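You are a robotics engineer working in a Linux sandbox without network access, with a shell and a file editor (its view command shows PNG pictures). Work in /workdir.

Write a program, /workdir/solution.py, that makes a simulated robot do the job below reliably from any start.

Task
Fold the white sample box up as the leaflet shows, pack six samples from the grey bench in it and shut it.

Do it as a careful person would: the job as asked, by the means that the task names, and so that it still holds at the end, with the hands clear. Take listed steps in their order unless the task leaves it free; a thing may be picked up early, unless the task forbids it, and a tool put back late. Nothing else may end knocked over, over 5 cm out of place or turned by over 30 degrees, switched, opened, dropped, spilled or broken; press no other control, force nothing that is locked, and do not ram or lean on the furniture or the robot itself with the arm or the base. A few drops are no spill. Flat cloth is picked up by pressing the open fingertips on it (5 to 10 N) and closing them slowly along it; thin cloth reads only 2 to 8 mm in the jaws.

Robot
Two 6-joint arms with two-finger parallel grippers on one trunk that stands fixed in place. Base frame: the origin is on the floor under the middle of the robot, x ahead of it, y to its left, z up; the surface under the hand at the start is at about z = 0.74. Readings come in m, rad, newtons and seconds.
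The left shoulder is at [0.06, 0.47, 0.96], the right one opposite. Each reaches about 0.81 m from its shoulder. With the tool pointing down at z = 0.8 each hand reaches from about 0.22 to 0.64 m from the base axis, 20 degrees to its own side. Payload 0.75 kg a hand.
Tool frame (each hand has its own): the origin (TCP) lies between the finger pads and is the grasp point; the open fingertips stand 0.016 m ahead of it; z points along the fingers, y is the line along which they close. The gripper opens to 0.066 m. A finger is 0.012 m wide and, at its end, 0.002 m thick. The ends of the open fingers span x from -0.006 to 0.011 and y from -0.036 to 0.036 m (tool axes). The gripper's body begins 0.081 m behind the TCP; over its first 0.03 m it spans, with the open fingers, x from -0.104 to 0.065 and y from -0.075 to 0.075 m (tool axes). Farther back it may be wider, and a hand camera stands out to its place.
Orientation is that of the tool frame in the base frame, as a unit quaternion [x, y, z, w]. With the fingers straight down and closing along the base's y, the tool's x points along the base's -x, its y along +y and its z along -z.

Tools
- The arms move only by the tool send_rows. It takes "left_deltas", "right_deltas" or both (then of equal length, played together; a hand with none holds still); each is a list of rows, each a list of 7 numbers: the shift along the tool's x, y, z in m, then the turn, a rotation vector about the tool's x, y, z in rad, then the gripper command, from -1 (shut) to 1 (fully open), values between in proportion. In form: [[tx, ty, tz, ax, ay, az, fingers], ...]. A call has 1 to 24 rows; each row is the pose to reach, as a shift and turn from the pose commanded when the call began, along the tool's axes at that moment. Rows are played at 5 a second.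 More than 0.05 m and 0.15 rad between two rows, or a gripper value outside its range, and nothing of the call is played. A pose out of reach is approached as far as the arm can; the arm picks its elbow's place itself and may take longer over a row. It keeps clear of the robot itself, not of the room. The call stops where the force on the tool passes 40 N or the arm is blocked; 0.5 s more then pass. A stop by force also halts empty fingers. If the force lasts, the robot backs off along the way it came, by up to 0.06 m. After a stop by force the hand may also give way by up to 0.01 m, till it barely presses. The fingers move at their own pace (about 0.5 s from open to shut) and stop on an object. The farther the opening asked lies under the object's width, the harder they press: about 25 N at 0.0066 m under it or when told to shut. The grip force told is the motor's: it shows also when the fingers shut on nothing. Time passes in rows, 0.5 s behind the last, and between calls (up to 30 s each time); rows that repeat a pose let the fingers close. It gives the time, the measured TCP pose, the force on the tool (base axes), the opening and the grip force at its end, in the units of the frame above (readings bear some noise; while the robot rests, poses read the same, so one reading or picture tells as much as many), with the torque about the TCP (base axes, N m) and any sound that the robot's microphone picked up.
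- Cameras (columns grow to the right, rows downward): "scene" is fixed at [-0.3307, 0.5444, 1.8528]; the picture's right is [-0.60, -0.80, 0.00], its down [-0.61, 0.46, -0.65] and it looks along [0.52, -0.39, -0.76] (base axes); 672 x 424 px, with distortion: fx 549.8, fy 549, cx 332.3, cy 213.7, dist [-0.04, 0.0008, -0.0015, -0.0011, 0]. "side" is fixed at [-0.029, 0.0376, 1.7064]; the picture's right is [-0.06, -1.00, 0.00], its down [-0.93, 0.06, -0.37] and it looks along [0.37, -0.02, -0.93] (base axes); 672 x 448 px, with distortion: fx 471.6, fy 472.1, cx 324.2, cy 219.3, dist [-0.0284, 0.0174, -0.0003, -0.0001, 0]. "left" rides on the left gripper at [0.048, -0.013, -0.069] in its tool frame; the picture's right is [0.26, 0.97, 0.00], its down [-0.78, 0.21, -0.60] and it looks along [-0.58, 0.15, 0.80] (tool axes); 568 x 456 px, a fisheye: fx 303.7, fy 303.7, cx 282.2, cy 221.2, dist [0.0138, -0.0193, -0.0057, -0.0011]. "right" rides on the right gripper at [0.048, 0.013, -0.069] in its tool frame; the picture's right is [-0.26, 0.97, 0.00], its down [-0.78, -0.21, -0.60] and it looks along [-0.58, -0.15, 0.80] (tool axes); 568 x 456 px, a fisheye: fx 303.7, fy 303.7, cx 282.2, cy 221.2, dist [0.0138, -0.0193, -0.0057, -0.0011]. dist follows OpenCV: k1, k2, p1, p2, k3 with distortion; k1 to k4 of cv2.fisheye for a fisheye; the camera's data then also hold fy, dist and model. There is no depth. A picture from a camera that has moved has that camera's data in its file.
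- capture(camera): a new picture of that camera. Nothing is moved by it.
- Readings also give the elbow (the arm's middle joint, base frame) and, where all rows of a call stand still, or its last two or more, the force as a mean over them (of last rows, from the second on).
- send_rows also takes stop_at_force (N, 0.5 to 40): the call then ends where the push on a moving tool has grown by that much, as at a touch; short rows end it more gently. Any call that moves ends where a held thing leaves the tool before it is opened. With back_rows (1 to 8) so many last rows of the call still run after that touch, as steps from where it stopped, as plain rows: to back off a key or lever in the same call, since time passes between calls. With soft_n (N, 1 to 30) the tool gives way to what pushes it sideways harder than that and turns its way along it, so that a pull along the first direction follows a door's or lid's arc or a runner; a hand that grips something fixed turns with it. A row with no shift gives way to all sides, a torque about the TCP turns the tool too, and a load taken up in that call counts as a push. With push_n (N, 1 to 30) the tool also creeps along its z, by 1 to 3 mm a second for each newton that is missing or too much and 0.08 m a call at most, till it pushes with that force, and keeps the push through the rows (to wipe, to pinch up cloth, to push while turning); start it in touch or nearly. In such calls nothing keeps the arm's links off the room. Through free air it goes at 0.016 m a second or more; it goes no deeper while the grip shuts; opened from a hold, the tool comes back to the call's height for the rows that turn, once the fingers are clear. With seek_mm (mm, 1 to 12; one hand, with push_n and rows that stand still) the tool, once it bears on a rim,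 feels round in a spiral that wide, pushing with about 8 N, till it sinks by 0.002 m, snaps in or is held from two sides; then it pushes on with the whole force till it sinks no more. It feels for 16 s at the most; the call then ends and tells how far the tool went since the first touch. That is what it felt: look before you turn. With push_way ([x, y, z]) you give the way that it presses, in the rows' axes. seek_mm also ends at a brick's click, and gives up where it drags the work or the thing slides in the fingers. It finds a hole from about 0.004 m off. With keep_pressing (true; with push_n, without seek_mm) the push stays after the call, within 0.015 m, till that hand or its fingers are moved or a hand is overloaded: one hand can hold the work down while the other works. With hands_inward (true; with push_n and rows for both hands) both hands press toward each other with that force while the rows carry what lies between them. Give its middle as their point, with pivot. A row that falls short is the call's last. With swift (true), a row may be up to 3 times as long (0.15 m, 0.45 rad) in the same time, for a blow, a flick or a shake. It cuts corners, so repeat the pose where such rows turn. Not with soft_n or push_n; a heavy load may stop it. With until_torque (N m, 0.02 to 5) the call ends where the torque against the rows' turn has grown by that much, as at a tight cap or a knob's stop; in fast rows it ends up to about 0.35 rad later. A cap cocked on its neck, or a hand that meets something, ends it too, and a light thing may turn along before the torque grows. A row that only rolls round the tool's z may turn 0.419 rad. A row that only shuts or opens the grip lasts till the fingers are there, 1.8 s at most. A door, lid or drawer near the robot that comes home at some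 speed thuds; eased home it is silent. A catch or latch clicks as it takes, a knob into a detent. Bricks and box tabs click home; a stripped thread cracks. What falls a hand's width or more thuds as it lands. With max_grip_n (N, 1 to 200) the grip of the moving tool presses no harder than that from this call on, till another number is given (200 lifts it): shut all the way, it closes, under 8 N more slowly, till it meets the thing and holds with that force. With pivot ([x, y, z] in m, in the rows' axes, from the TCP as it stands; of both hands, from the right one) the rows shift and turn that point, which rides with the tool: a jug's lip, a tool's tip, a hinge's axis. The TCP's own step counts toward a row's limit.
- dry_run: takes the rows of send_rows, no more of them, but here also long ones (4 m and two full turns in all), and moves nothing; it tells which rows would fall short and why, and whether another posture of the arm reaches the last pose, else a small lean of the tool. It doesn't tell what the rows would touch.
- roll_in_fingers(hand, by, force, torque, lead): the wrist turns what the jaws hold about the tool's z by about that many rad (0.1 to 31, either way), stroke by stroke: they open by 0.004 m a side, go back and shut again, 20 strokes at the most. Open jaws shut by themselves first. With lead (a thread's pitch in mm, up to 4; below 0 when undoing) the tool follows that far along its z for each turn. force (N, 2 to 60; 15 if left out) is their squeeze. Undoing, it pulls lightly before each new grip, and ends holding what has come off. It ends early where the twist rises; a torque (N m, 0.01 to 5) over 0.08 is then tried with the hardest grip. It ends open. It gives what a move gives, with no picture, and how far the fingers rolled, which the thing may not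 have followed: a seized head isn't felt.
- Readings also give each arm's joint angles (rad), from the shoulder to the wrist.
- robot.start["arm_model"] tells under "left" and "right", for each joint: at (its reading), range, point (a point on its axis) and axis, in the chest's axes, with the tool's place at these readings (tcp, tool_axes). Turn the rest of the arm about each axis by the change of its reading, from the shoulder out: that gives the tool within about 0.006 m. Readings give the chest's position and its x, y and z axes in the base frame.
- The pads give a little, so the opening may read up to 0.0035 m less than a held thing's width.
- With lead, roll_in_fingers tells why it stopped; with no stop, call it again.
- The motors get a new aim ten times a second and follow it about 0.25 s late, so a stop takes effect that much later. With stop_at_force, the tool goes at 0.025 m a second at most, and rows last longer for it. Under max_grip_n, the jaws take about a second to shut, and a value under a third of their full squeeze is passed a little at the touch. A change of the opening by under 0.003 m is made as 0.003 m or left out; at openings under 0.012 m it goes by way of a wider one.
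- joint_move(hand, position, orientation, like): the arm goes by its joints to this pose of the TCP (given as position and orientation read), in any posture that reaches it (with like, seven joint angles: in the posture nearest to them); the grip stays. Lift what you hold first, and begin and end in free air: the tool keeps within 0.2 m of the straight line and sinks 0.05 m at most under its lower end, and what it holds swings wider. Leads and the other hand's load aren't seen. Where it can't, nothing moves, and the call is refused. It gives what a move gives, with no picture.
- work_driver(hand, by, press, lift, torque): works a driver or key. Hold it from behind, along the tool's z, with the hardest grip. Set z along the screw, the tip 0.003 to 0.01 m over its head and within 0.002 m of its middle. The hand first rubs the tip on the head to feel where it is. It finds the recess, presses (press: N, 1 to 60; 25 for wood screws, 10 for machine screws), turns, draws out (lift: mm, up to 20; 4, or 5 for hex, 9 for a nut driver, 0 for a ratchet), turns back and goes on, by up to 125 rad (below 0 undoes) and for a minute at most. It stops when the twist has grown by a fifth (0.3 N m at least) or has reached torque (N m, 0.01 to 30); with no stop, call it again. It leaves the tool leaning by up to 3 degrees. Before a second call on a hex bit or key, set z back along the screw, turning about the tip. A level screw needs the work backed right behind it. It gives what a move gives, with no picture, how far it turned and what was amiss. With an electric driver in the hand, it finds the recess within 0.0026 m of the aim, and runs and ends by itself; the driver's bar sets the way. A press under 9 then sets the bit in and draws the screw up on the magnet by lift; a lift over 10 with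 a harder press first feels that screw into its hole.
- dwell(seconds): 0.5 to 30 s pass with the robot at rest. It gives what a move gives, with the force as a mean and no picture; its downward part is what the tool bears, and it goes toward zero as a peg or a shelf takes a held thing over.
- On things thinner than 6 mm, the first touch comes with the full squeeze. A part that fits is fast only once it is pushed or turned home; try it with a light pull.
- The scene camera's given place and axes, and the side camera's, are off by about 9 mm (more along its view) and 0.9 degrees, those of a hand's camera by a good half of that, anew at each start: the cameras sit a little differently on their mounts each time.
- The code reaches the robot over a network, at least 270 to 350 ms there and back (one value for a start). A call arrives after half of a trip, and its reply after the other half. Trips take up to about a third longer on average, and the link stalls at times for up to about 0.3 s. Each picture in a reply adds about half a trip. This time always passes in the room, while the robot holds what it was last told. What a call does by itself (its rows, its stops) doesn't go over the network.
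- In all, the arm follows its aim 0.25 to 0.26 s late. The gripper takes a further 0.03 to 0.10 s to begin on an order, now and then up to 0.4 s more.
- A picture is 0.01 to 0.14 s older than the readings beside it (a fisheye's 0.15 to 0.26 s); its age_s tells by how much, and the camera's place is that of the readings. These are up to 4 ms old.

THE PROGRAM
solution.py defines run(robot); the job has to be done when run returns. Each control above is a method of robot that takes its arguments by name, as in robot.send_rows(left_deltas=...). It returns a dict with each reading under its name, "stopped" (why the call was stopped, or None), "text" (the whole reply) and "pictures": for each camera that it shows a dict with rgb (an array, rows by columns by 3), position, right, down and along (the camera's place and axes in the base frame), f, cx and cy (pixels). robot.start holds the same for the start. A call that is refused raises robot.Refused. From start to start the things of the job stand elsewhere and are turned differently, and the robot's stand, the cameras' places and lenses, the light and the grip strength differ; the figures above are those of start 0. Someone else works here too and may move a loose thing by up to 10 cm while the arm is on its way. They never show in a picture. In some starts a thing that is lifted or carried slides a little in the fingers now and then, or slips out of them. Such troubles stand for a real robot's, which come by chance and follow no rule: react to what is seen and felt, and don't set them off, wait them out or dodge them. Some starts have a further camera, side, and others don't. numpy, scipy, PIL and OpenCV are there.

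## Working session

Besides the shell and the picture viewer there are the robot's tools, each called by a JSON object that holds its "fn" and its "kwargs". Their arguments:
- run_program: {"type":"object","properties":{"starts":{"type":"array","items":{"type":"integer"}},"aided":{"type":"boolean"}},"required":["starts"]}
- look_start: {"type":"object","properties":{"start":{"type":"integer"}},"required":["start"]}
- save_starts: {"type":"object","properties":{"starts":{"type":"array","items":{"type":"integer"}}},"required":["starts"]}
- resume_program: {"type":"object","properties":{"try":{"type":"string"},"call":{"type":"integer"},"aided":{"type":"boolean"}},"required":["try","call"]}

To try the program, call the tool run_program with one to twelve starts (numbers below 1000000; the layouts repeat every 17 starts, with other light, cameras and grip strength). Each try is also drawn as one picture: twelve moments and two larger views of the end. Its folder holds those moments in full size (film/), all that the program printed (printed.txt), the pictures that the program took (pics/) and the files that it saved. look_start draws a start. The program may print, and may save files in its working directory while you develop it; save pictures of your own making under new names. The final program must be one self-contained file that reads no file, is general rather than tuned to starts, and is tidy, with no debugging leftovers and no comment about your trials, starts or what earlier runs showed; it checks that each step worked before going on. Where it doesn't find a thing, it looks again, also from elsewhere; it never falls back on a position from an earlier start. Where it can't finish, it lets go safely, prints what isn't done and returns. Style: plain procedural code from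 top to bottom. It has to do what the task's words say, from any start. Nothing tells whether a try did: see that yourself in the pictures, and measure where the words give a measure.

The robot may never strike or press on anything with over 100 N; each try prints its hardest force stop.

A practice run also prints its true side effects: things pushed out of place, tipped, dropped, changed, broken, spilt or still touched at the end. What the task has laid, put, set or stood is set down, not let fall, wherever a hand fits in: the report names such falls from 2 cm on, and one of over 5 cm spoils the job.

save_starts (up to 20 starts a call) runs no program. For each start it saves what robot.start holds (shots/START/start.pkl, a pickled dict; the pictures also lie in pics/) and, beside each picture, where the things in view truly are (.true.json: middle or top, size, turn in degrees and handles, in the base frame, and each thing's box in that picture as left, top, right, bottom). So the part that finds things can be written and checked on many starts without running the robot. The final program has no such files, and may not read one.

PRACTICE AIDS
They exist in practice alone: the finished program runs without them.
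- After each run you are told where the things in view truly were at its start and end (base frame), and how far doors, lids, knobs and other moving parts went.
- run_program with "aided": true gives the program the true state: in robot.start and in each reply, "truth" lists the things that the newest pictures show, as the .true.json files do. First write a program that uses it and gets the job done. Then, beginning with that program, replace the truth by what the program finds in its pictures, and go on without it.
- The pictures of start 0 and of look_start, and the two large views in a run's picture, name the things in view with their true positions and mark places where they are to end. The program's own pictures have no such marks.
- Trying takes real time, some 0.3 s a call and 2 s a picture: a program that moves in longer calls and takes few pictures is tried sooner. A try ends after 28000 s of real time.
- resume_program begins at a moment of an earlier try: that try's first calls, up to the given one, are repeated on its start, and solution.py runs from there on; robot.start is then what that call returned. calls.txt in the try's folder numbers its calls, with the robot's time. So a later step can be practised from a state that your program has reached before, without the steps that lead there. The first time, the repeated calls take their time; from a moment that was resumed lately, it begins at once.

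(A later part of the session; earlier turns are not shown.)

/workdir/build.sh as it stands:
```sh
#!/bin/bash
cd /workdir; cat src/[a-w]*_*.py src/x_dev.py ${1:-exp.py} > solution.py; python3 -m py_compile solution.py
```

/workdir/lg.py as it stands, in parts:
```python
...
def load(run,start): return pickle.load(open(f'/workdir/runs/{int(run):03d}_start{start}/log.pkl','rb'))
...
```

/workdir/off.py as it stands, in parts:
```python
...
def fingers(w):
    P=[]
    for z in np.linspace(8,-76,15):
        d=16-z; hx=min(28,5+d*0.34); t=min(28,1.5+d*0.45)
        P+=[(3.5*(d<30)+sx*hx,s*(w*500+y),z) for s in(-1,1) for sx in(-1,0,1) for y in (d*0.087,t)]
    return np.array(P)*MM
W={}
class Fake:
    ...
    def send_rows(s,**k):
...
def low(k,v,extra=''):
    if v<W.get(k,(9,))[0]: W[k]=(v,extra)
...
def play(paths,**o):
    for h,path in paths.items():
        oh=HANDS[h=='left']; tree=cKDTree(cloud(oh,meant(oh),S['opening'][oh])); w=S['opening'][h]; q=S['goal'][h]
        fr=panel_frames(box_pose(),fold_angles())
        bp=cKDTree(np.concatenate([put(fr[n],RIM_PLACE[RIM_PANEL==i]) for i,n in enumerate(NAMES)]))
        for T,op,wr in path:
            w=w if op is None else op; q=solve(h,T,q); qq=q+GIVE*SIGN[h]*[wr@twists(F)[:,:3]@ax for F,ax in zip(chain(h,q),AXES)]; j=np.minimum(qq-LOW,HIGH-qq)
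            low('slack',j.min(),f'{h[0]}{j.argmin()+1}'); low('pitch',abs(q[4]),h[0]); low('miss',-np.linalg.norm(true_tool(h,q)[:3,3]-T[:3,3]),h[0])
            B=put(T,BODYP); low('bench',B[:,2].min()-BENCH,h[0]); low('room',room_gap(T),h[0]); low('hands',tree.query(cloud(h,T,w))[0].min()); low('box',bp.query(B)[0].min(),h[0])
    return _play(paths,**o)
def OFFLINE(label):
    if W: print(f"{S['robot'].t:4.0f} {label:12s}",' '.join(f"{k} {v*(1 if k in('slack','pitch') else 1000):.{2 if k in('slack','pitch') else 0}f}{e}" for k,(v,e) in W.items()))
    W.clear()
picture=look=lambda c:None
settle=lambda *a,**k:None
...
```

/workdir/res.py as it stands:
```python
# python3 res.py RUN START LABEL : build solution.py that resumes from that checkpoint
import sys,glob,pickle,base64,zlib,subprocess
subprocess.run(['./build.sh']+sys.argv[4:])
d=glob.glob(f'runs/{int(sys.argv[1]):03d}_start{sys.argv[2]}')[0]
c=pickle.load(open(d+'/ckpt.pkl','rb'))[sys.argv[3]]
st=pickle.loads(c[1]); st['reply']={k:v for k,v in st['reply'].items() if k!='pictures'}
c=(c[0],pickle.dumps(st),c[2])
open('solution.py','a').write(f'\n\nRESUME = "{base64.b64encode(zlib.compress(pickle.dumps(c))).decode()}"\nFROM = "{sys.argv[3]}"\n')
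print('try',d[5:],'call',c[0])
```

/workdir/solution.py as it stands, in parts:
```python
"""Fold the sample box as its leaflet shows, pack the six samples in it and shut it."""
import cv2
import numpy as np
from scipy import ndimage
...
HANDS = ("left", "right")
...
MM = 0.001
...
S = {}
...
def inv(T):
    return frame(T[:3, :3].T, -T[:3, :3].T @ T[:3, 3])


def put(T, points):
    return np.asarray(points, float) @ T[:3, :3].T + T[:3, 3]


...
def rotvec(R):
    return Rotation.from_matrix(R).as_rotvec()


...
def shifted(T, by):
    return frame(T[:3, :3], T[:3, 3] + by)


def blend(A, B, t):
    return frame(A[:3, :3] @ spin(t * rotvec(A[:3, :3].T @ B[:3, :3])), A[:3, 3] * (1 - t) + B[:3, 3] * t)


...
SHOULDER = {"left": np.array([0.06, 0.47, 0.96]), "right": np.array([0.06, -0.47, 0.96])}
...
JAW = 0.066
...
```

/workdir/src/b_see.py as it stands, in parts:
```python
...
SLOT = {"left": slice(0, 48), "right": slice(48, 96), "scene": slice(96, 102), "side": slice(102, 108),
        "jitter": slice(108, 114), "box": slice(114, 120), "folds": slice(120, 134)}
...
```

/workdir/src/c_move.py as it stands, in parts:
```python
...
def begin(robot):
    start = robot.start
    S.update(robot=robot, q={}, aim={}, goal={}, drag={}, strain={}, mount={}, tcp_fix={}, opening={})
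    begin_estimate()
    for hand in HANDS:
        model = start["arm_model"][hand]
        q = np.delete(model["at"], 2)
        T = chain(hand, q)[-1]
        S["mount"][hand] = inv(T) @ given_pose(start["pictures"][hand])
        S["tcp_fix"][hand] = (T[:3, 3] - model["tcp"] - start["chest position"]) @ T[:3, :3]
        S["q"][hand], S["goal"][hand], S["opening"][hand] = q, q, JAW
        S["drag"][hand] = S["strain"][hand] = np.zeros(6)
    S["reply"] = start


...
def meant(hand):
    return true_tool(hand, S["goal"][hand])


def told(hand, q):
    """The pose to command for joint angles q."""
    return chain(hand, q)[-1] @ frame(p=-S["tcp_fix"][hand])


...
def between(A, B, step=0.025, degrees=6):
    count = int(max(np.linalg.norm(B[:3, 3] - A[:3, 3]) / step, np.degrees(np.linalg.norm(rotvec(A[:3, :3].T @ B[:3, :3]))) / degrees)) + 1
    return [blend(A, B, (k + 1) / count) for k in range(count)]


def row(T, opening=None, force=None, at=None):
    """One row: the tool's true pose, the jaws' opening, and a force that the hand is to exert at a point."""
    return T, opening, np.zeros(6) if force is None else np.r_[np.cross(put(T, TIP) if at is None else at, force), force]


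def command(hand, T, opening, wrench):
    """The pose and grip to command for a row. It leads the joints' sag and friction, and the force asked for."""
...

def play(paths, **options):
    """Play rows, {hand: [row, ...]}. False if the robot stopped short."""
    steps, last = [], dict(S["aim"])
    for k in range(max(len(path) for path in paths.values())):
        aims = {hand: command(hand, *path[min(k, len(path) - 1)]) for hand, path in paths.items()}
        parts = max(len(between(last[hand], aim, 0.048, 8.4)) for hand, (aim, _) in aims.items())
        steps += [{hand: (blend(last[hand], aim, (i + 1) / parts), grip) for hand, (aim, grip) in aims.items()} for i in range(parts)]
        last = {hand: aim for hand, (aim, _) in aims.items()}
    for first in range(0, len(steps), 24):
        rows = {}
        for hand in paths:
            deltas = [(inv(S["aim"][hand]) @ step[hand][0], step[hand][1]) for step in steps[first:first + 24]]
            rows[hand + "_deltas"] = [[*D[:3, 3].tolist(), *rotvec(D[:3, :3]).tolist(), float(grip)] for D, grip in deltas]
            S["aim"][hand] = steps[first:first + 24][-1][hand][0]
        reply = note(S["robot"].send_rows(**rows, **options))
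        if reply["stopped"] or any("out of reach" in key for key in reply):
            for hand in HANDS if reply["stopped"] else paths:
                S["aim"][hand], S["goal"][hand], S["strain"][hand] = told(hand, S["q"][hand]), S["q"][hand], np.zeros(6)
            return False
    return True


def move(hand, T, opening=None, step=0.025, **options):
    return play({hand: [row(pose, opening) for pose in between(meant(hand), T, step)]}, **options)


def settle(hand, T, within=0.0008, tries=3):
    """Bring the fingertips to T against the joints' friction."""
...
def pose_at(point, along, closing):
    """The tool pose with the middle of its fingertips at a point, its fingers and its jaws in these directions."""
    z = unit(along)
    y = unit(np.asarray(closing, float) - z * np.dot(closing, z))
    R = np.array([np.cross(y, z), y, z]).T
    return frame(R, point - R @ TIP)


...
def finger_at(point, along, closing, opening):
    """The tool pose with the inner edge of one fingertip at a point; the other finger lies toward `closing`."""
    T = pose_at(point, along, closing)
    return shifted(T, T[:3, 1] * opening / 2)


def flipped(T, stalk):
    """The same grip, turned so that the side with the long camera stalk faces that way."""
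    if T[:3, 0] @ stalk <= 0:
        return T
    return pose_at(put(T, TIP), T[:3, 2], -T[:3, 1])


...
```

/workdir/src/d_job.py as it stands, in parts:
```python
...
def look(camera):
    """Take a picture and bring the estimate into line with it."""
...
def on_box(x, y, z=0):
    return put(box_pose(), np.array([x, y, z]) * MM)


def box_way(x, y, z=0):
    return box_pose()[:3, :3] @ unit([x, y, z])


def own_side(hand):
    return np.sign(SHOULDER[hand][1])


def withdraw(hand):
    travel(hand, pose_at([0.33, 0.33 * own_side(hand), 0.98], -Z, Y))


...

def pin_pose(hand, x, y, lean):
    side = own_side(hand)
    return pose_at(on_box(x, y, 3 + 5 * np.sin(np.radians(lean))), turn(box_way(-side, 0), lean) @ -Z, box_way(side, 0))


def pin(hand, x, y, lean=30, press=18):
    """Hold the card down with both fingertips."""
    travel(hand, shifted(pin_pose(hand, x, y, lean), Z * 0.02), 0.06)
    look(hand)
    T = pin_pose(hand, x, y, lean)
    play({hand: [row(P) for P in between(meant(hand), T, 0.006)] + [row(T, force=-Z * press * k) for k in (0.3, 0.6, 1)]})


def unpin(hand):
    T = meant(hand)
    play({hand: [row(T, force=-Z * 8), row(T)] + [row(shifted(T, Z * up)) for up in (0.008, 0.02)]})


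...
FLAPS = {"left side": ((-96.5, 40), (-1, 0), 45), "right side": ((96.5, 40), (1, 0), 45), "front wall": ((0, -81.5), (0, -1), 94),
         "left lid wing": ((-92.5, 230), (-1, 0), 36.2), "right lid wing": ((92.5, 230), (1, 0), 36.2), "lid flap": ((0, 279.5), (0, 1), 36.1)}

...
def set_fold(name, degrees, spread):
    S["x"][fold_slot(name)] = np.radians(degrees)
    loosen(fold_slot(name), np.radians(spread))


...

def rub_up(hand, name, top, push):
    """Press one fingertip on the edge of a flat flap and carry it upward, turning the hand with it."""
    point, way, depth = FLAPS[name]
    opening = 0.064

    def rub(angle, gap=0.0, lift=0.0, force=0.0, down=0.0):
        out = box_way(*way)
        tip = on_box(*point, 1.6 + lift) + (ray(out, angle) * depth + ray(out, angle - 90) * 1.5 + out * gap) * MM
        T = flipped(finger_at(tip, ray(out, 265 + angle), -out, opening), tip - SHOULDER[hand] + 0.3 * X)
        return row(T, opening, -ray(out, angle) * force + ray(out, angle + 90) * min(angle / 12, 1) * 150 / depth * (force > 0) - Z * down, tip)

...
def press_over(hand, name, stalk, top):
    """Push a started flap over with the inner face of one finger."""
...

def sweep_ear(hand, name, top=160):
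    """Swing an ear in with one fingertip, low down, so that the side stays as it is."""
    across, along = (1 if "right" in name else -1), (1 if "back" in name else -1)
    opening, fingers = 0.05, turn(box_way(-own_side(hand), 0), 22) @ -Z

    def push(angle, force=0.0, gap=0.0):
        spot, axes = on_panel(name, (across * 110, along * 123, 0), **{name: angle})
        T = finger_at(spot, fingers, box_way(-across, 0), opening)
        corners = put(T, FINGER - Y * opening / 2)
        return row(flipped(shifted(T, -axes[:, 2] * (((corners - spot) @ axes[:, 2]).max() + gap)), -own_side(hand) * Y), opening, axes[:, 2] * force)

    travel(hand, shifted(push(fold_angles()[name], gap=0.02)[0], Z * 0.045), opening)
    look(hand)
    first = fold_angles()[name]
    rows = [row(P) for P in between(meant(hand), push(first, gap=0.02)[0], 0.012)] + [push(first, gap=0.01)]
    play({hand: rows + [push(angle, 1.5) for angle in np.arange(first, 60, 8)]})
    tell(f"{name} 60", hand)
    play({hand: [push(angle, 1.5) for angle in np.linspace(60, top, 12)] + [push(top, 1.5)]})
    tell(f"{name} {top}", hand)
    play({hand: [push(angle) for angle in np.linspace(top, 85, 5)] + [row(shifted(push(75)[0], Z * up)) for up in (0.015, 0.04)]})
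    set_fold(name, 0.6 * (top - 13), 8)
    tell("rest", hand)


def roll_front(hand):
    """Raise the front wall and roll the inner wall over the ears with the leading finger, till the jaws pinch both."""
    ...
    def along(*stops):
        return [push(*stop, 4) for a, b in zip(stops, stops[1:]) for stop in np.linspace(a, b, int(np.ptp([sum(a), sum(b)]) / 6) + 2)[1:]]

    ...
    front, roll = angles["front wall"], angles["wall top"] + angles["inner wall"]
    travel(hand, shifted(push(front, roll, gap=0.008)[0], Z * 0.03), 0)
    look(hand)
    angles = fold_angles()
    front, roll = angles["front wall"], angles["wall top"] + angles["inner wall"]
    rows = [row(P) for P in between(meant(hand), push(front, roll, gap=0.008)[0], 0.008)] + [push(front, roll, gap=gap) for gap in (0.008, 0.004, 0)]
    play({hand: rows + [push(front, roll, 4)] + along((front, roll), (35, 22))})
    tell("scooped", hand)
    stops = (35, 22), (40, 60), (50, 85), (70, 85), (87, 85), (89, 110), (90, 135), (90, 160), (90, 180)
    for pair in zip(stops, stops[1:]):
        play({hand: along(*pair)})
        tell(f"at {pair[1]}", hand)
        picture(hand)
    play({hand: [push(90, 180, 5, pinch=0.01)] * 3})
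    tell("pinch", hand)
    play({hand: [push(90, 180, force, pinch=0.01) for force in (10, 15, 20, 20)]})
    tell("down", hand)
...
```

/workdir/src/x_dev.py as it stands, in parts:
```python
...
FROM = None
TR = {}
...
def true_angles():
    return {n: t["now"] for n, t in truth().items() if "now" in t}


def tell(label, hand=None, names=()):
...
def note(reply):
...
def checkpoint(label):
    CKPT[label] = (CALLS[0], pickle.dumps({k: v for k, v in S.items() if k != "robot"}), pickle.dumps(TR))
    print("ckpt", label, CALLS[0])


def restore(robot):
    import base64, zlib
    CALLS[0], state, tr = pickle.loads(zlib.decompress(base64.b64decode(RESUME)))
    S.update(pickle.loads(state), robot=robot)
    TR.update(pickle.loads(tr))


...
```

View /workdir/tmp/a.png

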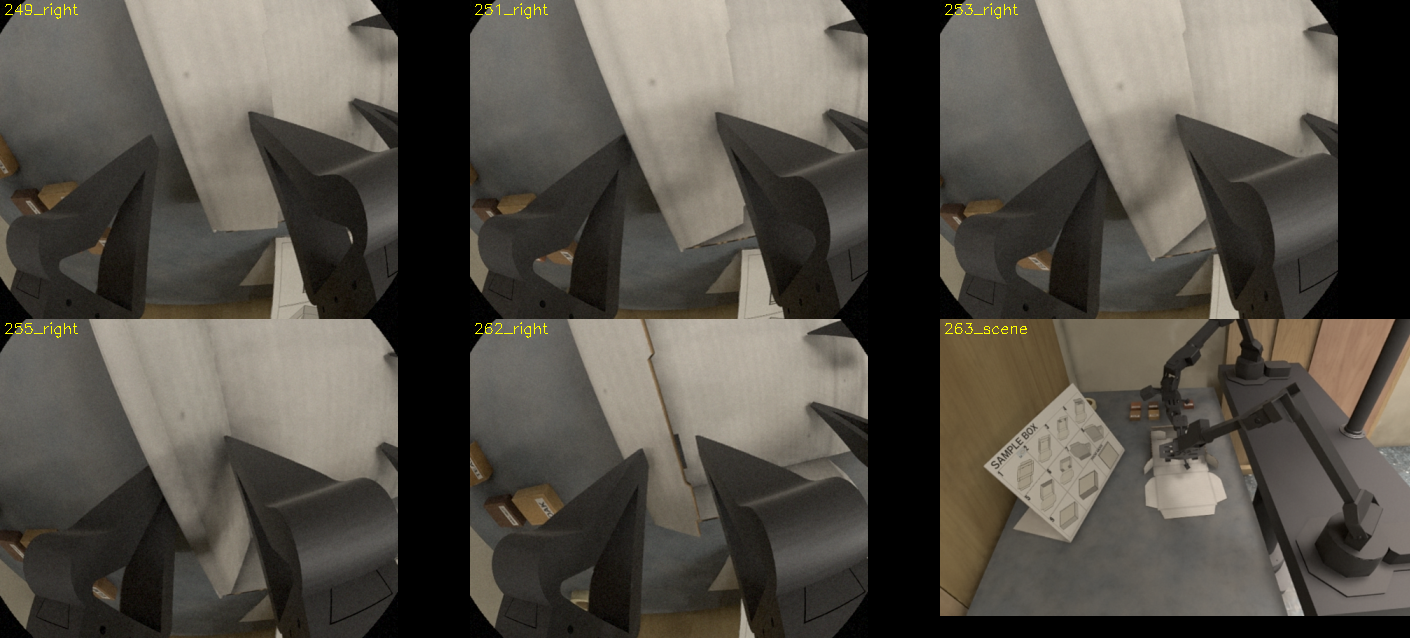

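```bash
cd /workdir; python3 - <<'E'
import pickle
L=pickle.load(open('runs/039_start7/log.pkl','rb'))
for e in L:
    if 'r' in e and e['r']['stopped']: print(repr(e['r']['stopped']), [k for k in e['r'] if not k.startswith(('left_','right_'))])
s=open('/workdir/src/c_move.py').read()
old=s[s.index("def play("):s.index("def move(")]
new='''def play(paths, **options):
    """Play rows, {hand: [row, ...]}, while a hand that pins keeps pressing. False if the robot stopped short."""
    steps, last = [], dict(S["aim"])
    for k in range(max(len(path) for path in paths.values())):
        aims = {hand: command(hand, *path[min(k, len(path) - 1)]) for hand, path in paths.items()}
        parts = max(len(between(last[hand], aim, 0.048, 8.4)) for hand, (aim, _) in aims.items())
        steps += [dict(S["pins"], **{hand: (blend(last[hand], aim, (i + 1) / parts), grip) for hand, (aim, grip) in aims.items()}) for i in range(parts)]
        last = {hand: aim for hand, (aim, _) in aims.items()}
    while steps:
        now, steps, rows = steps[:24], steps[24:], {}
        for hand in now[0]:
            deltas = [(inv(S["aim"][hand]) @ step[hand][0], step[hand][1]) for step in now]
            rows[hand + "_deltas"] = [[*D[:3, 3].tolist(), *rotvec(D[:3, :3]).tolist(), float(grip)] for D, grip in deltas]
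            S["aim"][hand] = now[-1][hand][0]
        reply = note(S["robot"].send_rows(**rows, **options))
        if reply["stopped"] or any("out of reach" in key for key in reply):
            for hand in HANDS if reply["stopped"] else paths:
                S["aim"][hand] = told(hand, S["q"][hand])
            if "left the tool" not in str(reply["stopped"]):
                for hand in set(HANDS) - set(S["pins"]):
                    S["goal"][hand], S["strain"][hand] = S["q"][hand], np.zeros(6)
                return False
            steps = now[max(0, int(re.search(r"row (\\d+)", reply["text"]).group(1)) - 2):] + steps
    return True


'''
s=s.replace(old,new).replace("tcp_fix={}, opening={})","tcp_fix={}, opening={}, pins={})")
open('/workdir/src/c_move.py','w').write(s)
s=open('/workdir/src/a_geom.py').read()
s=s.replace("import cv2\n","import re\n\nimport cv2\n")
open('/workdir/src/a_geom.py','w').write(s)
s=open('/workdir/src/d_job.py').read()
s=s.replace('''for k in (0.3, 0.6, 1)]})


def unpin(hand):
''','''for k in (0.3, 0.6, 1)]})
    S["pins"][hand] = S["aim"][hand], 2 * S["opening"][hand] / JAW - 1


def unpin(hand):
    del S["pins"][hand]
''')
old=s[s.index("    stops = (35, 22), (40, 60)"):]
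new='''    play({hand: along((35, 22), (40, 60), (50, 85), (70, 85), (87, 85), (89, 110), (90, 135))})
    tell("rolled", hand)
    checkpoint("rolled")


def latch(hand, squeeze=15):
    """Pinch the double wall together and tilt the hand, so that the tabs ride over the base into their slots."""
    out = box_way(0, -1)

    def pinch(width, tilt, height, opening=None, force=3):
        T = flipped(finger_at(on_box(0, -83.5, height), ray(out, 270 - tilt), -out, width), X)
        return row(T, width if opening is None else opening, -out * force)

    play({hand: [pinch(width, tilt, height) for width, tilt, height in ((0.036, 2, 25), (0.033, 4, 20), (0.030, 6, 16), (0.027, 8, 14))]})
    tell("wide", hand)
    return pinch
'''
s=s.replace(old,new)
open('/workdir/src/d_job.py','w').write(s)
s=open('/workdir/src/x_dev.py').read()
s=s.replace("    TR.update(pickle.loads(tr))","    TR.update(pickle.loads(tr))\n    S.setdefault('pins', {})")
open('/workdir/src/x_dev.py','w').write(s)
E
python3 - <<'E'
import numpy as np
out=np.array([0,-1,0]);Z=np.array([0,0,1])
ray=lambda o,d:o*np.cos(np.radians(d))+Z*np.sin(np.radians(d))
print(ray(out,270-8), ray(out,278))
E
```

```text
'stopped in row 5 (right hand): the held thing left the tool; the commanded pose is now the measured one' ['stopped', 'text', 'clock', "right joints allow a turn about the tool's z of", 'chest position', 'chest axes', 'stopped in row 5 (right hand)', 'truth']
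[-0.          0.1391731  -0.99026807] [ 0.         -0.1391731  -0.99026807]
```

```bash
cd /workdir; python3 - <<'E'
s=open('/workdir/src/d_job.py').read()
s=s[:s.index("\n\ndef latch(")]+"\n"
open('/workdir/src/d_job.py','w').write(s)
E
cat > exp.py <<'E'


CHEAT = True


def latch(hand, squeeze=15):
    out = box_way(0, -1)

    def pinch(width, tilt, height, opening=None, force=3):
        T = flipped(finger_at(on_box(0, -83.5, height), ray(out, 270 - tilt), -out, width * MM), X)
        return row(T, width * MM if opening is None else opening, -out * force)

    play({hand: [pinch(*p) for p in ((32, -2, 25), (30, -4, 21), (28, -6, 18), (26, -8, 16), (26, -8, 16))]})
    tell("wide", hand)
    play({hand: [pinch(24, -8, 16, 0)] * 3}, max_grip_n=squeeze)
    tell("shut", hand)
    for w, r in ((20, -4), (16, 0), (13, 4), (11, 8), (11, 0), (11, -4)):
        play({hand: [pinch(w, r, 16, 0)] * 2})
        tell(f"{w} {r}", hand)
    play({hand: [pinch(11, 0, 16, 0)] * 3}, max_grip_n=200)
    tell("hard", hand)
    play({hand: [pinch(11, 0, 16, 0.025, 0)] * 3})
    tell("open", hand)
    move(hand, shifted(meant(hand), Z * 0.06), step=0.015)
    picture(hand)
    tell("rest", hand)


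def experiment(robot):
    S["pins"]["left"] = S["aim"]["left"], 2 * S["opening"]["left"] / JAW - 1
    if FROM == "rubbed":
        picture("right")
        roll_front("right")
    latch("right")
    picture("scene")


def offline(robot):
    S["x"][SLOT["box"]] = [0, 0, 0, 0.41, -0.055, 0]
    withdraw("left"); withdraw("right")
    set_fold("left side", 76, 1); set_fold("right side", 76, 1)
    pin("left", 0, 45, 40, 25); tell("pin")
    set_fold("front wall", 13, 1)
    roll_front("right")
    latch("right")
E
sed -i 's/^picture=look=/checkpoint=picture=look=/' off.py; python3 off.py; python3 res.py 39 7 rubbed
```

```text
  12 pin          slack 0.31l2 pitch 0.57l miss -0l bench 24l room 136l hands 139 box 27l
  27 scooped      slack 0.66r2 pitch 0.63r miss -0r bench 49r room 137r hands 134 box 62r
  43 rolled       slack 0.48r2 pitch 0.75r miss -0r bench 100r room 137r hands 18 box 72r
  47 wide         slack 0.41r2 pitch 1.03r miss -0r bench 85r room 129r hands 20 box 61r
  50 shut         slack 0.42r2 pitch 1.13r miss -0r bench 86r room 129r hands 29 box 61r
  52 20 -4        slack 0.46r2 pitch 1.04r miss -0r bench 89r room 130r hands 30 box 63r
  55 16 0         slack 0.49r2 pitch 0.96r miss -0r bench 91r room 132r hands 33 box 65r
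  57 13 4         slack 0.52r2 pitch 0.88r miss -0r bench 90r room 131r hands 40 box 65r
  60 11 8         slack 0.55r2 pitch 0.81r miss -0r bench 88r room 130r hands 49 box 64r
  63 11 0         slack 0.50r2 pitch 0.95r miss -0r bench 91r room 132r hands 35 box 65r
  66 11 -4        slack 0.47r2 pitch 1.03r miss -0r bench 89r room 131r hands 33 box 63r
  69 hard         slack 0.50r2 pitch 0.95r miss -0r bench 91r room 132r hands 35 box 65r
  72 open         slack 0.50r2 pitch 0.95r miss -0r bench 91r room 132r hands 35 box 65r
  75 rest         slack 0.52r2 pitch 0.98r miss -0r bench 103r room 138r hands 31 box 74r
try 039_start7 call 192
```

{"fn": "resume_program", "kwargs": {"try": "039_start7", "call": 192, "aided": true}}

```text
start 7: the program ran to its end; ended at 488 s after 19 calls; force stops 0; side effects: sample box is still touched; picture: runs/040_start7/film.png
truly, at the start (base frame, m): white sample box middle [0.389, 0.145, 0.741], turned 8.0 degrees; sample middle [0.488, -0.149, 0.749], turned -88.0 degrees; white sample box inside top [0.389, 0.146, 0.743], turned 8.0 degrees; sample middle [0.519, -0.224, 0.749], turned -82.0 degrees; sample middle [0.422, -0.239, 0.749], turned -78.0 degrees; sample middle [0.321, -0.248, 0.749], turned -67.0 degrees; sample middle [0.405, -0.112, 0.749], turned -96.0 degrees; sample middle [0.318, -0.102, 0.749], turned -119.0 degrees; white sample box front wall middle [0.403, 0.041, 0.741], turned to -0.0 degrees (shut 90.0, open 0.0); white sample box left front ear middle [0.285, 0.023, 0.741], turned to -0.0 degrees (shut 90.0, open 0.0); white sample box wall top middle [0.406, 0.016, 0.741], turned to -0.0 degrees (shut 90.0, open 0.0); white sample box inner wall middle [0.41, -0.01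, 0.741], turned to 0.0 degrees (shut 90.0, open 0.0); white sample box left side middle [0.271, 0.129, 0.741], turned to 0.0 degrees (shut 90.0, open 0.0); white sample box right front ear middle [0.521, 0.054, 0.741], turned to -0.0 degrees (shut 90.0, open 0.0); white sample box back wall middle [0.375, 0.248, 0.741], turned to -0.0 degrees (shut 90.0, open 0.0); white sample box right side middle [0.507, 0.16, 0.741], turned to 0.0 degrees (shut 90.0, open 0.0)
truly, at the end (base frame, m): white sample box middle [0.419, -0.046, 0.741], turned 3.0 degrees; sample middle [0.591, -0.37, 0.749], turned -179.0 degrees; white sample box inside top [0.419, -0.044, 0.743], turned 3.0 degrees; sample middle [0.511, -0.37, 0.749], turned 179.0 degrees; sample middle [0.43, -0.371, 0.749], turned -177.0 degrees; sample middle [0.349, -0.372, 0.749], turned -178.0 degrees; sample middle [0.59, -0.294, 0.749], turned 179.0 degrees; sample middle [0.509, -0.294, 0.749], turned -179.0 degrees; white sample box inner wall middle [0.424, -0.135, 0.795], turned to 38.2 degrees (shut 90.0, open 0.0); white sample box back wall middle [0.413, 0.058, 0.742], turned to 0.0 degrees (shut 90.0, open 0.0); white sample box wall top middle [0.425, -0.154, 0.78], turned to 56.6 degrees (shut 90.0, open 0.0); white sample box front wall middle [0.425, -0.142, 0.759], turned to 51.5 degrees (shut 90.0, open 0.0); white sample box right front ear middle [0.492, -0.121, 0.764], turned to 87.3 degrees (shut 90.0, open 0.0); white sample box left front ear middle [0.356, -0.129, 0.764], turned to 87.4 degrees (shut 90.0, open 0.0); white sample box left side middle [0.323, -0.052, 0.764], turned to 90.1 degrees (shut 90.0, open 0.0); white sample box right side middle [0.515, -0.04, 0.764], turned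 to 90.0 degrees (shut 90.0, open 0.0)
truly, parts that move: white sample box front wall turns from 90 (shut) to 0 (open) degrees: -0 at the start, -0 to 91.2 on the way, 51.5 at the end; white sample box left front ear turns from 90 (shut) to 0 (open) degrees: -0 at the start, -0 to 105.5 on the way, 87.4 at the end; white sample box wall top turns from 90 (shut) to 0 (open) degrees: -0 at the start, -0.3 to 98.5 on the way, 56.6 at the end; white sample box inner wall turns from 90 (shut) to 0 (open) degrees: 0 at the start, -0.1 to 76.2 on the way, 38.2 at the end; white sample box left side turns from 90 (shut) to 0 (open) degrees: 0 at the start, 0 to 90.3 on the way, 90.1 at the end; white sample box right front ear turns from 90 (shut) to 0 (open) degrees: -0 at the start, -0 to 105.4 on the way, 87.3 at the end; white sample box back wall turns from 90 (shut) to 0 (open) degrees: -0 at the start, -0 to -0 on the way, 0 at the end; white sample box right side turns from 90 (shut) to 0 (open) degrees: 0 at the start, 0 to 90.2 on the way, 90 at the end
462s scooped: box 419,-46,3 ls=84 fw=34 lfe=78 lbe?=-38 wt=11 iw=9 rs=82 rbe?=-39 rfe=75 |r -1,-151,55 lag -1.4,-1.6,-1.0 w0.0 g25 F-1,-5,-3
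470s rolled: box 419,-46,3 ls=90 fw=90 lfe=90 lbe?=-38 wt=98 iw=24 rs=90 rbe?=-39 rfe=90 |r 0,-65,29 lag 0.4,2.2,4.3 w33.8 g1 F1,2,10
ckpt rolled 198
472s wide: box 419,-46,3 ls=90 fw=91 lfe=90 lbe?=-38 wt=98 iw=48 rs=90 rbe?=-39 rfe=90 |r 3,-69,22 lag 3.1,1.5,8.0 w26.2 g5 F-11,-13,10
473s shut: box 419,-46,3 ls=90 fw=90 lfe=90 lbe?=-38 wt=98 iw=58 rs=90 rbe?=-39 rfe=90 |r 3,-72,22 lag 3.4,0.0,7.6 w21.2 g13 F5,0,9
475s 20 -4: box 419,-46,3 ls=90 fw=90 lfe=90 lbe?=-38 wt=98 iw=58 rs=90 rbe?=-39 rfe=90 |r 4,-72,23 lag 3.7,1.6,7.6 w19.6 g16 F7,1,5
476s 16 0: box 419,-46,3 ls=90 fw=90 lfe=90 lbe?=-38 wt=98 iw=58 rs=90 rbe?=-39 rfe=90 |r 3,-72,24 lag 3.5,3.6,7.6 w18.4 g13 F9,4,1
478s 13 4: box 419,-46,3 ls=90 fw=90 lfe=90 lbe?=-38 wt=97 iw=60 rs=90 rbe?=-39 rfe=90 |r 4,-73,24 lag 3.5,4.1,7.6 w17.5 g13 F8,4,2
479s 11 8: box 419,-46,3 ls=90 fw=89 lfe=90 lbe?=-38 wt=97 iw=61 rs=90 rbe?=-39 rfe=90 |r 3,-74,25 lag 3.4,4.5,7.9 w16.8 g15 F8,3,2
481s 11 0: box 419,-46,3 ls=90 fw=89 lfe=90 lbe?=-38 wt=97 iw=61 rs=90 rbe?=-39 rfe=90 |r 3,-74,25 lag 3.4,4.5,9.2 w16.8 g15 F-8,-10,8
482s 11 -4: box 419,-46,3 ls=90 fw=89 lfe=90 lbe?=-38 wt=97 iw=61 rs=90 rbe?=-39 rfe=90 |r 3,-74,25 lag 3.3,4.4,9.0 w17.7 g17 F-8,-10,9
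484s hard: box 419,-46,3 ls=90 fw=89 lfe=90 lbe?=-38 wt=86 iw=76 rs=90 rbe?=-39 rfe=90 |r 4,-74,25 lag 3.5,3.9,9.2 w15.2 g33 F6,1,3
485s open: box 419,-46,3 ls=90 fw=88 lfe=90 lbe?=-38 wt=86 iw=65 rs=90 rbe?=-39 rfe=90 |r 1,-74,24 lag 0.9,4.4,8.0 w25.5 g2 F1,2,2
487s rest: box 419,-46,3 ls=90 fw=52 lfe=87 lbe?=-38 wt=57 iw=38 rs=90 rbe?=-39 rfe=87 |r 1,-79,75 lag 0.9,-1.1,-1.2 w25.1 g0 F-0,1,-5
ckpt end 211
```

```bash
cd /workdir; python3 - <<'E'
s=open('exp.py').read()
old=s[s.index("    play({hand: [pinch(*p) for p in ((32"):s.index("    play({hand: [pinch(11, 0, 16, 0.025, 0)]")]
new='''    play({hand: [pinch(*p) for p in ((33, -2, 24), (31, -4, 19), (29, -6, 14), (28, -8, 10), (28, -8, 10))]})
    tell("wide", hand)
    play({hand: [pinch(24, -8, 13, 0)] * 3})
    tell("shut", hand)
    for w, r in ((20, -4), (16, 0), (13, 4), (11, 8), (11, 12), (11, 0)):
        play({hand: [pinch(w, r, 13, 0)] * 2})
        tell(f"{w} {r}", hand)
'''
s=s.replace(old,new)
open('exp.py','w').write(s)
E
python3 res.py 40 7 rolled
```

```text
try 040_start7 call 198
```

{"fn": "resume_program", "kwargs": {"try": "040_start7", "call": 198, "aided": true}}

```text
start 7: the program ran to its end; ended at 487 s after 13 calls; force stops 0; side effects: sample box is still touched; picture: runs/041_start7/film.png
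truly, at the start (base frame, m): white sample box middle [0.389, 0.145, 0.741], turned 8.0 degrees; sample middle [0.488, -0.149, 0.749], turned -88.0 degrees; white sample box inside top [0.389, 0.146, 0.743], turned 8.0 degrees; sample middle [0.519, -0.224, 0.749], turned -82.0 degrees; sample middle [0.422, -0.239, 0.749], turned -78.0 degrees; sample middle [0.321, -0.248, 0.749], turned -67.0 degrees; sample middle [0.405, -0.112, 0.749], turned -96.0 degrees; sample middle [0.318, -0.102, 0.749], turned -119.0 degrees; white sample box front wall middle [0.403, 0.041, 0.741], turned to -0.0 degrees (shut 90.0, open 0.0); white sample box left front ear middle [0.285, 0.023, 0.741], turned to -0.0 degrees (shut 90.0, open 0.0); white sample box wall top middle [0.406, 0.016, 0.741], turned to -0.0 degrees (shut 90.0, open 0.0); white sample box inner wall middle [0.41, -0.01, 0.741], turned to 0.0 degrees (shut 90.0, open 0.0); white sample box left side middle [0.271, 0.129, 0.741], turned to 0.0 degrees (shut 90.0, open 0.0); white sample box right front ear middle [0.521, 0.054, 0.741], turned to -0.0 degrees (shut 90.0, open 0.0); white sample box back wall middle [0.375, 0.248, 0.741], turned to -0.0 degrees (shut 90.0, open 0.0); white sample box right side middle [0.507, 0.16, 0.741], turned to 0.0 degrees (shut 90.0, open 0.0)
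truly, at the end (base frame, m): white sample box middle [0.418, -0.046, 0.741], turned 3.0 degrees; sample middle [0.591, -0.37, 0.749], turned -179.0 degrees; white sample box inside top [0.417, -0.045, 0.743], turned 3.0 degrees; sample middle [0.511, -0.37, 0.749], turned 179.0 degrees; sample middle [0.43, -0.371, 0.749], turned -177.0 degrees; sample middle [0.349, -0.372, 0.749], turned -178.0 degrees; sample middle [0.59, -0.294, 0.749], turned 179.0 degrees; sample middle [0.509, -0.294, 0.749], turned -179.0 degrees; white sample box back wall middle [0.413, 0.058, 0.742], turned to 0.2 degrees (shut 90.0, open 0.0); white sample box wall top middle [0.421, -0.125, 0.787], turned to 75.5 degrees (shut 90.0, open 0.0); white sample box inner wall middle [0.421, -0.121, 0.766], turned to 103.3 degrees (shut 90.0, open 0.0); white sample box front wall middle [0.421, -0.128, 0.764], turned to 89.6 degrees (shut 90.0, open 0.0); white sample box right front ear middle [0.489, -0.122, 0.764], turned to 89.6 degrees (shut 90.0, open 0.0); white sample box left side middle [0.321, -0.051, 0.764], turned to 90.3 degrees (shut 90.0, open 0.0); white sample box left front ear middle [0.353, -0.128, 0.764], turned to 89.6 degrees (shut 90.0, open 0.0); white sample box right side middle [0.514, -0.042, 0.764], turned to 90.1 degrees (shut 90.0, open 0.0)
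truly, parts that move: white sample box front wall turns from 90 (shut) to 0 (open) degrees: -0 at the start, -0 to 91.2 on the way, 89.6 at the end; white sample box left front ear turns from 90 (shut) to 0 (open) degrees: -0 at the start, -0 to 105.5 on the way, 89.6 at the end; white sample box wall top turns from 90 (shut) to 0 (open) degrees: -0 at the start, -0 to 98.4 on the way, 75.5 at the end; white sample box inner wall turns from 90 (shut) to 0 (open) degrees: 0 at the start, 0 to 113.2 on the way, 103.3 at the end; white sample box left side turns from 90 (shut) to 0 (open) degrees: 0 at the start, 0 to 90.3 on the way, 90.3 at the end; white sample box right front ear turns from 90 (shut) to 0 (open) degrees: -0 at the start, -0 to 105.4 on the way, 89.6 at the end; white sample box back wall turns from 90 (shut) to 0 (open) degrees: -0 at the start, -0 to 1 on the way, 0.2 at the end; white sample box right side turns from 90 (shut) to 0 (open) degrees: 0 at the start, 0 to 90.2 on the way, 90.1 at the end
   ## stopped in row 5 (right hand): the held thing left the tool; the commanded pose is now the measured one
474s wide: box 419,-46,3 ls=90 fw=90 lfe=90 lbe?=-38 wt=97 iw=53 rs=90 rbe?=-39 rfe=90 |r 5,-68,15 lag 5.2,1.8,6.6 w29.0 g4 F1,-4,1
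475s shut: box 420,-45,4 t1 ls=90 fw=91 bw=1 lfe=90 lbe?=-38 wt=78 iw=87 rs=90 rbe?=-39 rfe=90 |r 6,-72,18 lag 6.4,-0.0,7.0 w17.9 g32 F7,2,-5
477s 20 -4: box 420,-45,4 ls=90 fw=90 lfe=90 lbe?=-38 wt=69 iw=111 rs=90 rbe?=-39 rfe=90 |r 7,-75,17 lag 6.7,-2.0,5.1 w8.5 g27 F12,5,-9
478s 16 0: box 420,-45,4 ls=90 fw=90 lfe=90 lbe?=-38 wt=69 iw=111 rs=90 rbe?=-39 rfe=90 |r 6,-76,17 lag 5.9,-0.2,3.8 w8.3 g27 F13,6,-10
479s 13 4: box 419,-45,4 ls=90 fw=90 lfe=90 lbe?=-38 wt=68 iw=112 rs=90 rbe?=-39 rfe=90 |r 6,-76,17 lag 5.6,1.3,3.7 w8.7 g29 F14,7,-11
480s 11 8: box 419,-45,3 ls=90 fw=90 lfe=90 lbe?=-38 wt=67 iw=113 rs=90 rbe?=-39 rfe=90 |r 5,-76,18 lag 4.9,2.2,4.1 w9.9 g32 F15,8,-11
482s 11 12: box 419,-45,3 ls=90 fw=90 lfe=90 lbe?=-38 wt=63 iw=113 rs=90 rbe?=-39 rfe=90 |r 4,-75,18 lag 4.4,3.1,4.1 w11.5 g33 F14,7,-11
483s 11 0: box 417,-46,2 t1 ls=90 fw=90 bw=1 lfe=90 lbe?=-38 wt=75 iw=105 rs=90 rbe?=-39 rfe=90 |r 2,-77,20 lag 2.0,0.5,6.5 w8.5 g28 F-9,-12,-2
485s open: box 418,-46,3 ls=90 fw=90 lfe=90 lbe?=-38 wt=75 iw=103 rs=90 rbe?=-39 rfe=90 |r 1,-74,26 lag 1.5,3.8,9.8 w25.3 g0 F4,4,-5
486s rest: box 418,-46,3 ls=90 fw=90 lfe=90 lbe?=-38 wt=76 iw=103 rs=90 rbe?=-39 rfe=90 |r 3,-75,85 lag 2.7,2.7,9.4 w25.3 g0 F-1,0,-4
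ckpt end 211
```

```bash
cd /workdir
python3 - <<'E'
s=open('/workdir/src/d_job.py').read()
s+='''

def latch(hand):
    """Pinch the double wall together and tilt the hand, so that the tabs ride over the base into their slots."""
    out = box_way(0, -1)

    def pinch(width, tilt, height, opening=None, force=3):
        T = flipped(finger_at(on_box(0, -83.5, height), ray(out, 270 - tilt), -out, width * MM), X)
        return row(T, width * MM if opening is None else opening, -out * force)

    for _ in range(4):
        play({hand: [pinch(*p) for p in ((33, -2, 24), (31, -4, 19), (29, -6, 14), (28, -8, 10), (28, -8, 10))]})
        play({hand: [pinch(width, tilt, 13, 0) for width, tilt in ((24, -8), (20, -8), (18, -8), (15, -4), (13, 0), (11, 4), (11, 4))]})
        tell("pinched", hand)
        if S["reply"][hand + "_width"] < 0.012:
            break
    play({hand: [pinch(11, tilt, 13, 0) for tilt in (0, -4, -8)] + [pinch(11, -4, 16, 0.025, 0)] * 3})
    move(hand, shifted(meant(hand), Z * 0.06), step=0.015)
    for name in ("front wall", "wall top", "inner wall", "left side", "right side", "left front ear", "right front ear"):
        set_fold(name, 90, 2)
    tell("latched", hand)
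'''
s=s.replace('''def pin_pose(hand, x, y, lean):
    side = own_side(hand)
    return pose_at(on_box(x, y, 3 + 5 * np.sin(np.radians(lean))),''','''def pin_pose(hand, x, y, lean, height=3):
    side = own_side(hand)
    return pose_at(on_box(x, y, height + 5 * np.sin(np.radians(lean))),''')
s=s.replace('''def pin(hand, x, y, lean=30, press=18):''','''def pin(hand, x, y, lean=30, press=18, height=3, opening=0.06):''')
s=s.replace('''shifted(pin_pose(hand, x, y, lean), Z * 0.02), 0.06)
    look(hand)
    T = pin_pose(hand, x, y, lean)''','''shifted(pin_pose(hand, x, y, lean, height), Z * 0.02), opening)
    look(hand)
    T = pin_pose(hand, x, y, lean, height)''')
open('/workdir/src/d_job.py','w').write(s)
s=open('/workdir/off.py').read()
s=s.replace("low('box',bp.query(B)[0].min(),h[0])","low('box',bp.query(B)[0].min(),h[0]); low('fing',bp.query(put(T,fingers(w)[36:]))[0].min(),h[0])")
open('/workdir/off.py','w').write(s)
E
cat > exp.py <<'E'


CHEAT = True


def back_ears():
    pin("right", 0, -76, 0, 22, 48)
    tell("top", "right")
    unpin("left")
    sweep_ear("left", "left back ear", 150)
    sweep_ear("left", "right back ear", 150)
    withdraw("left")
    unpin("right")
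    tell("back ears")


def wings():
    pin("right", 0, 155, 36, 25, opening=0.04)
    tell("pin", "right")
    for name, stalk in (("left lid wing", Y), ("right lid wing", Y), ("lid flap", X)):
        for push in (8, 10, 12):
            rub_up("left", name, 55, push)
            if OFFLINE or true_angles()[name] > 12: break
        checkpoint(name)
        press_over("left", name, stalk, 170)


def experiment(robot):
    back_ears()
    picture("scene")
    checkpoint("back")


def offline(robot):
    S["x"][SLOT["box"]] = [0, 0, 0, 0.41, -0.05, 0]
    withdraw("left"); withdraw("right")
    for name in ("front wall", "wall top", "inner wall", "left side", "right side", "left front ear", "right front ear"):
        set_fold(name, 90, 2)
    set_fold("left back ear", -39, 1); set_fold("right back ear", -39, 1)
    pin("left", 0, 45, 40, 25); tell("pin")
    back_ears()
    S["x"][SLOT["box"]] = [0, 0, 0, 0.41, -0.11, 0]
    wings()
E
python3 off.py
```

```text
  12 pin          slack 0.32l2 pitch 0.56l miss -0l bench 24l room 136l hands 139 box 27l fing 18l
  25 top          slack 0.50r2 pitch 1.04r miss -0r bench 123r room 150r hands 3 box 82r fing 28r
  44 left back ear 60 slack 0.36l2 pitch 0.45l miss -0l bench 24l room 29l hands 3 box 27l fing 4l
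  51 left back ear 150 slack 0.42l2 pitch 0.61l miss -0l bench 62l room 119l hands 2 box 49l fing 15l
  55 rest         slack 0.42l2 pitch 0.65l miss -0l bench 62l room 119l hands 2 box 49l fing 15l
  70 right back ear 60 slack 0.05l2 pitch 0.75l miss -0l bench 62l room 25l hands 15 box 50l fing 4l
  77 right back ear 150 slack 0.26l2 pitch 0.78l miss -0l bench 62l room 115l hands 2 box 49l fing 15l
  81 rest         slack 0.26l2 pitch 0.78l miss -0l bench 62l room 115l hands 2 box 49l fing 15l
  92 back ears    slack 0.49l2 pitch 0.89l miss -0l bench 119l room 153l hands 18 box 82r fing 28r
  97 pin          slack 0.23r2 pitch 0.62r miss -0r bench 30r room 138r hands 209 box 25r fing 14r
 108 hover        slack 0.64l2 pitch 0.72l miss -0l bench 81l room 46l hands 15 box 78l fing 30l
 112 down         slack 0.62l2 pitch 0.71l miss -0l bench 76l room 47l hands 15 box 74l fing 25l
 115 edge         slack 0.62l2 pitch 0.72l miss -0l bench 76l room 50l hands 12 box 74l fing 25l
 118 pressed      slack 0.60l2 pitch 0.72l miss -0l bench 76l room 50l hands 12 box 74l fing 25l
 123 rub 10       slack 0.58l2 pitch 0.72l miss -0l bench 76l room 50l hands 7 box 70l fing 25l
 127 rub 55       slack 0.12l2 pitch 0.98l miss -0l bench 8l room 78l hands 2 box 32l fing 25l
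 132 rest         slack 0.26l2 pitch 1.07l miss -0l bench 30l room 79l hands 2 box 42l fing 31l
 157 upright      slack 0.50l6 pitch 0.75l miss -0l bench 80l room 37l hands 1 box 63l fing 14l
 166 over 145 6   slack 0.57l6 pitch 0.85l miss -0l bench 92l room 74l hands 23 box 86l fing 40l
 168 over 152 8   slack 0.58l2 pitch 0.86l miss -0l bench 90l room 97l hands 22 box 85l fing 40l
 171 over 158 10  slack 0.57l2 pitch 0.86l miss -0l bench 87l room 98l hands 22 box 84l fing 38l
 173 over 163 13  slack 0.56l2 pitch 0.85l miss -0l bench 85l room 99l hands 22 box 82l fing 36l
 176 over 170 16  slack 0.54l2 pitch 0.85l miss -0l bench 82l room 100l hands 23 box 80l fing 34l
 185 rest         slack 0.56l2 pitch 0.85l miss -0l bench 82l room 71l hands 22 box 78l fing 30l
 203 hover        slack 0.10l2 pitch 0.95l miss -0l bench 81l room 44l hands 1 box 78l fing 30l
 206 down         slack 0.08l2 pitch 1.38l miss -0l bench 76l room 41l hands 15 box 74l fing 25l
 209 edge         slack 0.09l2 pitch 1.37l miss -0l bench 76l room 44l hands 12 box 74l fing 25l
 212 pressed      slack 0.05l2 pitch 1.37l miss -0l bench 76l room 44l hands 12 box 74l fing 25l
 217 rub 10       slack 0.08l2 pitch 1.08l miss -0l bench 76l room 44l hands 7 box 70l fing 25l
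 222 rub 55       slack 0.32l2 pitch 0.57l miss -0l bench 8l room 83l hands 2 box 32l fing 25l
 226 rest         slack 0.34l2 pitch 0.57l miss -0l bench 30l room 89l hands 2 box 42l fing 31l
 251 upright      slack 0.12l2 pitch 0.90l miss -0l bench 80l room 35l hands 6 box 63l fing 14l
 260 over 145 6   slack 0.30l2 pitch 1.11l miss -0l bench 92l room 84l hands 23 box 86l fing 40l
 262 over 152 8   slack 0.33l2 pitch 1.10l miss -0l bench 90l room 100l hands 22 box 85l fing 40l
 265 over 158 10  slack 0.32l2 pitch 1.09l miss -0l bench 87l room 100l hands 22 box 84l fing 38l
 267 over 163 13  slack 0.32l2 pitch 1.08l miss -0l bench 85l room 100l hands 22 box 82l fing 36l
 270 over 170 16  slack 0.31l2 pitch 1.08l miss -0l bench 82l room 99l hands 23 box 80l fing 34l
 279 rest         slack 0.29l2 pitch 1.08l miss -0l bench 82l room 81l hands 22 box 78l fing 30l
 290 hover        slack 0.35l2 pitch 0.78l miss -0l bench 81l room 103l hands 10 box 57l fing 30l
 293 down         slack 0.57l2 pitch 0.77l miss -0l bench 76l room 123l hands 45 box 53l fing 25l
 297 edge         slack 0.56l2 pitch 0.77l miss -0l bench 76l room 123l hands 43 box 52l fing 25l
 300 pressed      slack 0.54l2 pitch 0.77l miss -0l bench 76l room 123l hands 43 box 52l fing 25l
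 304 rub 10       slack 0.52l2 pitch 0.77l miss -0l bench 76l room 123l hands 38 box 48l fing 25l
 309 rub 55       slack -0.05l2 pitch 1.07l miss -0l bench 7l room 97l hands 1 box 17l fing 35l
 314 rest         slack 0.14l2 pitch 1.16l miss -0l bench 30l room 106l hands 2 box 31l fing 34l
 328 upright      slack 0.50l2 pitch 0.82l miss -0l bench 80l room 126l hands 5 box 55l fing 15l
 336 over 145 6   slack 0.50l2 pitch 0.93l miss -0l bench 92l room 132l hands 6 box 61l fing 40l
 339 over 152 8   slack 0.49l2 pitch 0.95l miss -0l bench 90l room 131l hands 8 box 59l fing 40l
 342 over 158 10  slack 0.48l2 pitch 0.94l miss -0l bench 87l room 130l hands 9 box 57l fing 38l
 344 over 163 13  slack 0.47l2 pitch 0.94l miss -0l bench 85l room 129l hands 10 box 55l fing 36l
 347 over 170 16  slack 0.45l2 pitch 0.94l miss -0l bench 82l room 127l hands 12 box 53l fing 34l
 356 rest         slack 0.47l2 pitch 0.93l miss -0l bench 82l room 127l hands 6 box 53l fing 30l
```

```bash
cd /workdir; python3 - <<'E'
s=open('/workdir/src/d_job.py').read()
s=s.replace('''def pin(hand, x, y, lean=30, press=18, height=3, opening=0.06):
    """Hold the card down with both fingertips."""
    travel(hand, shifted(pin_pose(hand, x, y, lean, height), Z * 0.02), opening)
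    look(hand)
    T = pin_pose(hand, x, y, lean, height)''','''def pin(hand, x, y, lean=30, press=18, height=3, opening=0.06, stalk=-1):
    """Hold the card down with both fingertips."""
    travel(hand, shifted(flipped(pin_pose(hand, x, y, lean, height), stalk * own_side(hand) * Y), Z * 0.02), opening)
    look(hand)
    T = flipped(pin_pose(hand, x, y, lean, height), stalk * own_side(hand) * Y)''')
s=s.replace("def sweep_ear(hand, name, top=160):","def sweep_ear(hand, name, top=160, stalk=-1):").replace("-own_side(hand) * Y), opening, axes","stalk * own_side(hand) * Y), opening, axes")
s=s.replace("ray(out, 265 + angle), -out, opening), tip - SHOULDER[hand] + 0.3 * X)","ray(out, 265 + angle * min(1, depth / 70)), -out, opening), stalk)").replace("def rub_up(hand, name, top, push):","def rub_up(hand, name, top, push, stalk=X):")
open('/workdir/src/d_job.py','w').write(s)
s=open('/workdir/off.py').read()
s=s.replace("def OFFLINE(label):","""_travel=travel
def travel(*a,**k):
    OFFLINE('..',True); _travel(*a,**k); OFFLINE('travel',True)
def OFFLINE(label,quiet=False):
    if QUIET and W and W['slack'][0]>0.15 and W['hands'][0]>0.02 and min(W[k][0] for k in ('bench','room','box'))>0.012 and W['fing'][0]>0.003 and W['miss'][0]>-0.001: W.clear()""").replace("W={}","W={}; QUIET=len(sys.argv)<3")
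open('/workdir/off.py','w').write(s)
s=open('exp.py').read()
s=s.replace('pin("right", 0, -76, 0, 22, 48)','pin("right", 0, -76, 0, 22, 48, stalk=1)').replace('back ear", 150)','back ear", 150, 1)')
s=s.replace('''    pin("right", 0, 155, 36, 25, opening=0.04)
    tell("pin", "right")
    for name, stalk in (("left lid wing", Y), ("right lid wing", Y), ("lid flap", X)):
''','''    for name, stalk, x, y in (("left lid wing", Y, 25, 152), ("right lid wing", Y, -25, 152), ("lid flap", X, -40, 170)):
        withdraw("left")
        if "right" in S["pins"]: unpin("right")
        pin("right", x, y, 36, 25, opening=0.04, stalk=1)
        tell("pin", "right")
''').replace("55, push)","45, push, stalk)")
open('exp.py','w').write(s)
E
sed -i 's/(-92.5, 230)/(-92.5, 245)/; s/(92.5, 230)/(92.5, 245)/; s/"lid flap": ((0, 279.5), (0, 1)/"lid flap": ((40, 279.5), (0, 1)/' src/d_job.py; python3 off.py
```

```text
  71 travel       slack 0.14l2 pitch 0.74l miss -0l bench 113l room 48l hands 77 box 97l fing 40l
  80 right back ear 60 slack 0.08l2 pitch 0.77l miss -0l bench 68l room 23l hands 94 box 53l fing 4l
 220 pressed      slack 0.12l2 pitch 1.30l miss -0l bench 76l room 44l hands 76 box 74l fing 25l
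 224 rub 10       slack 0.15l2 pitch 1.16l miss -0l bench 76l room 44l hands 72 box 74l fing 25l
```

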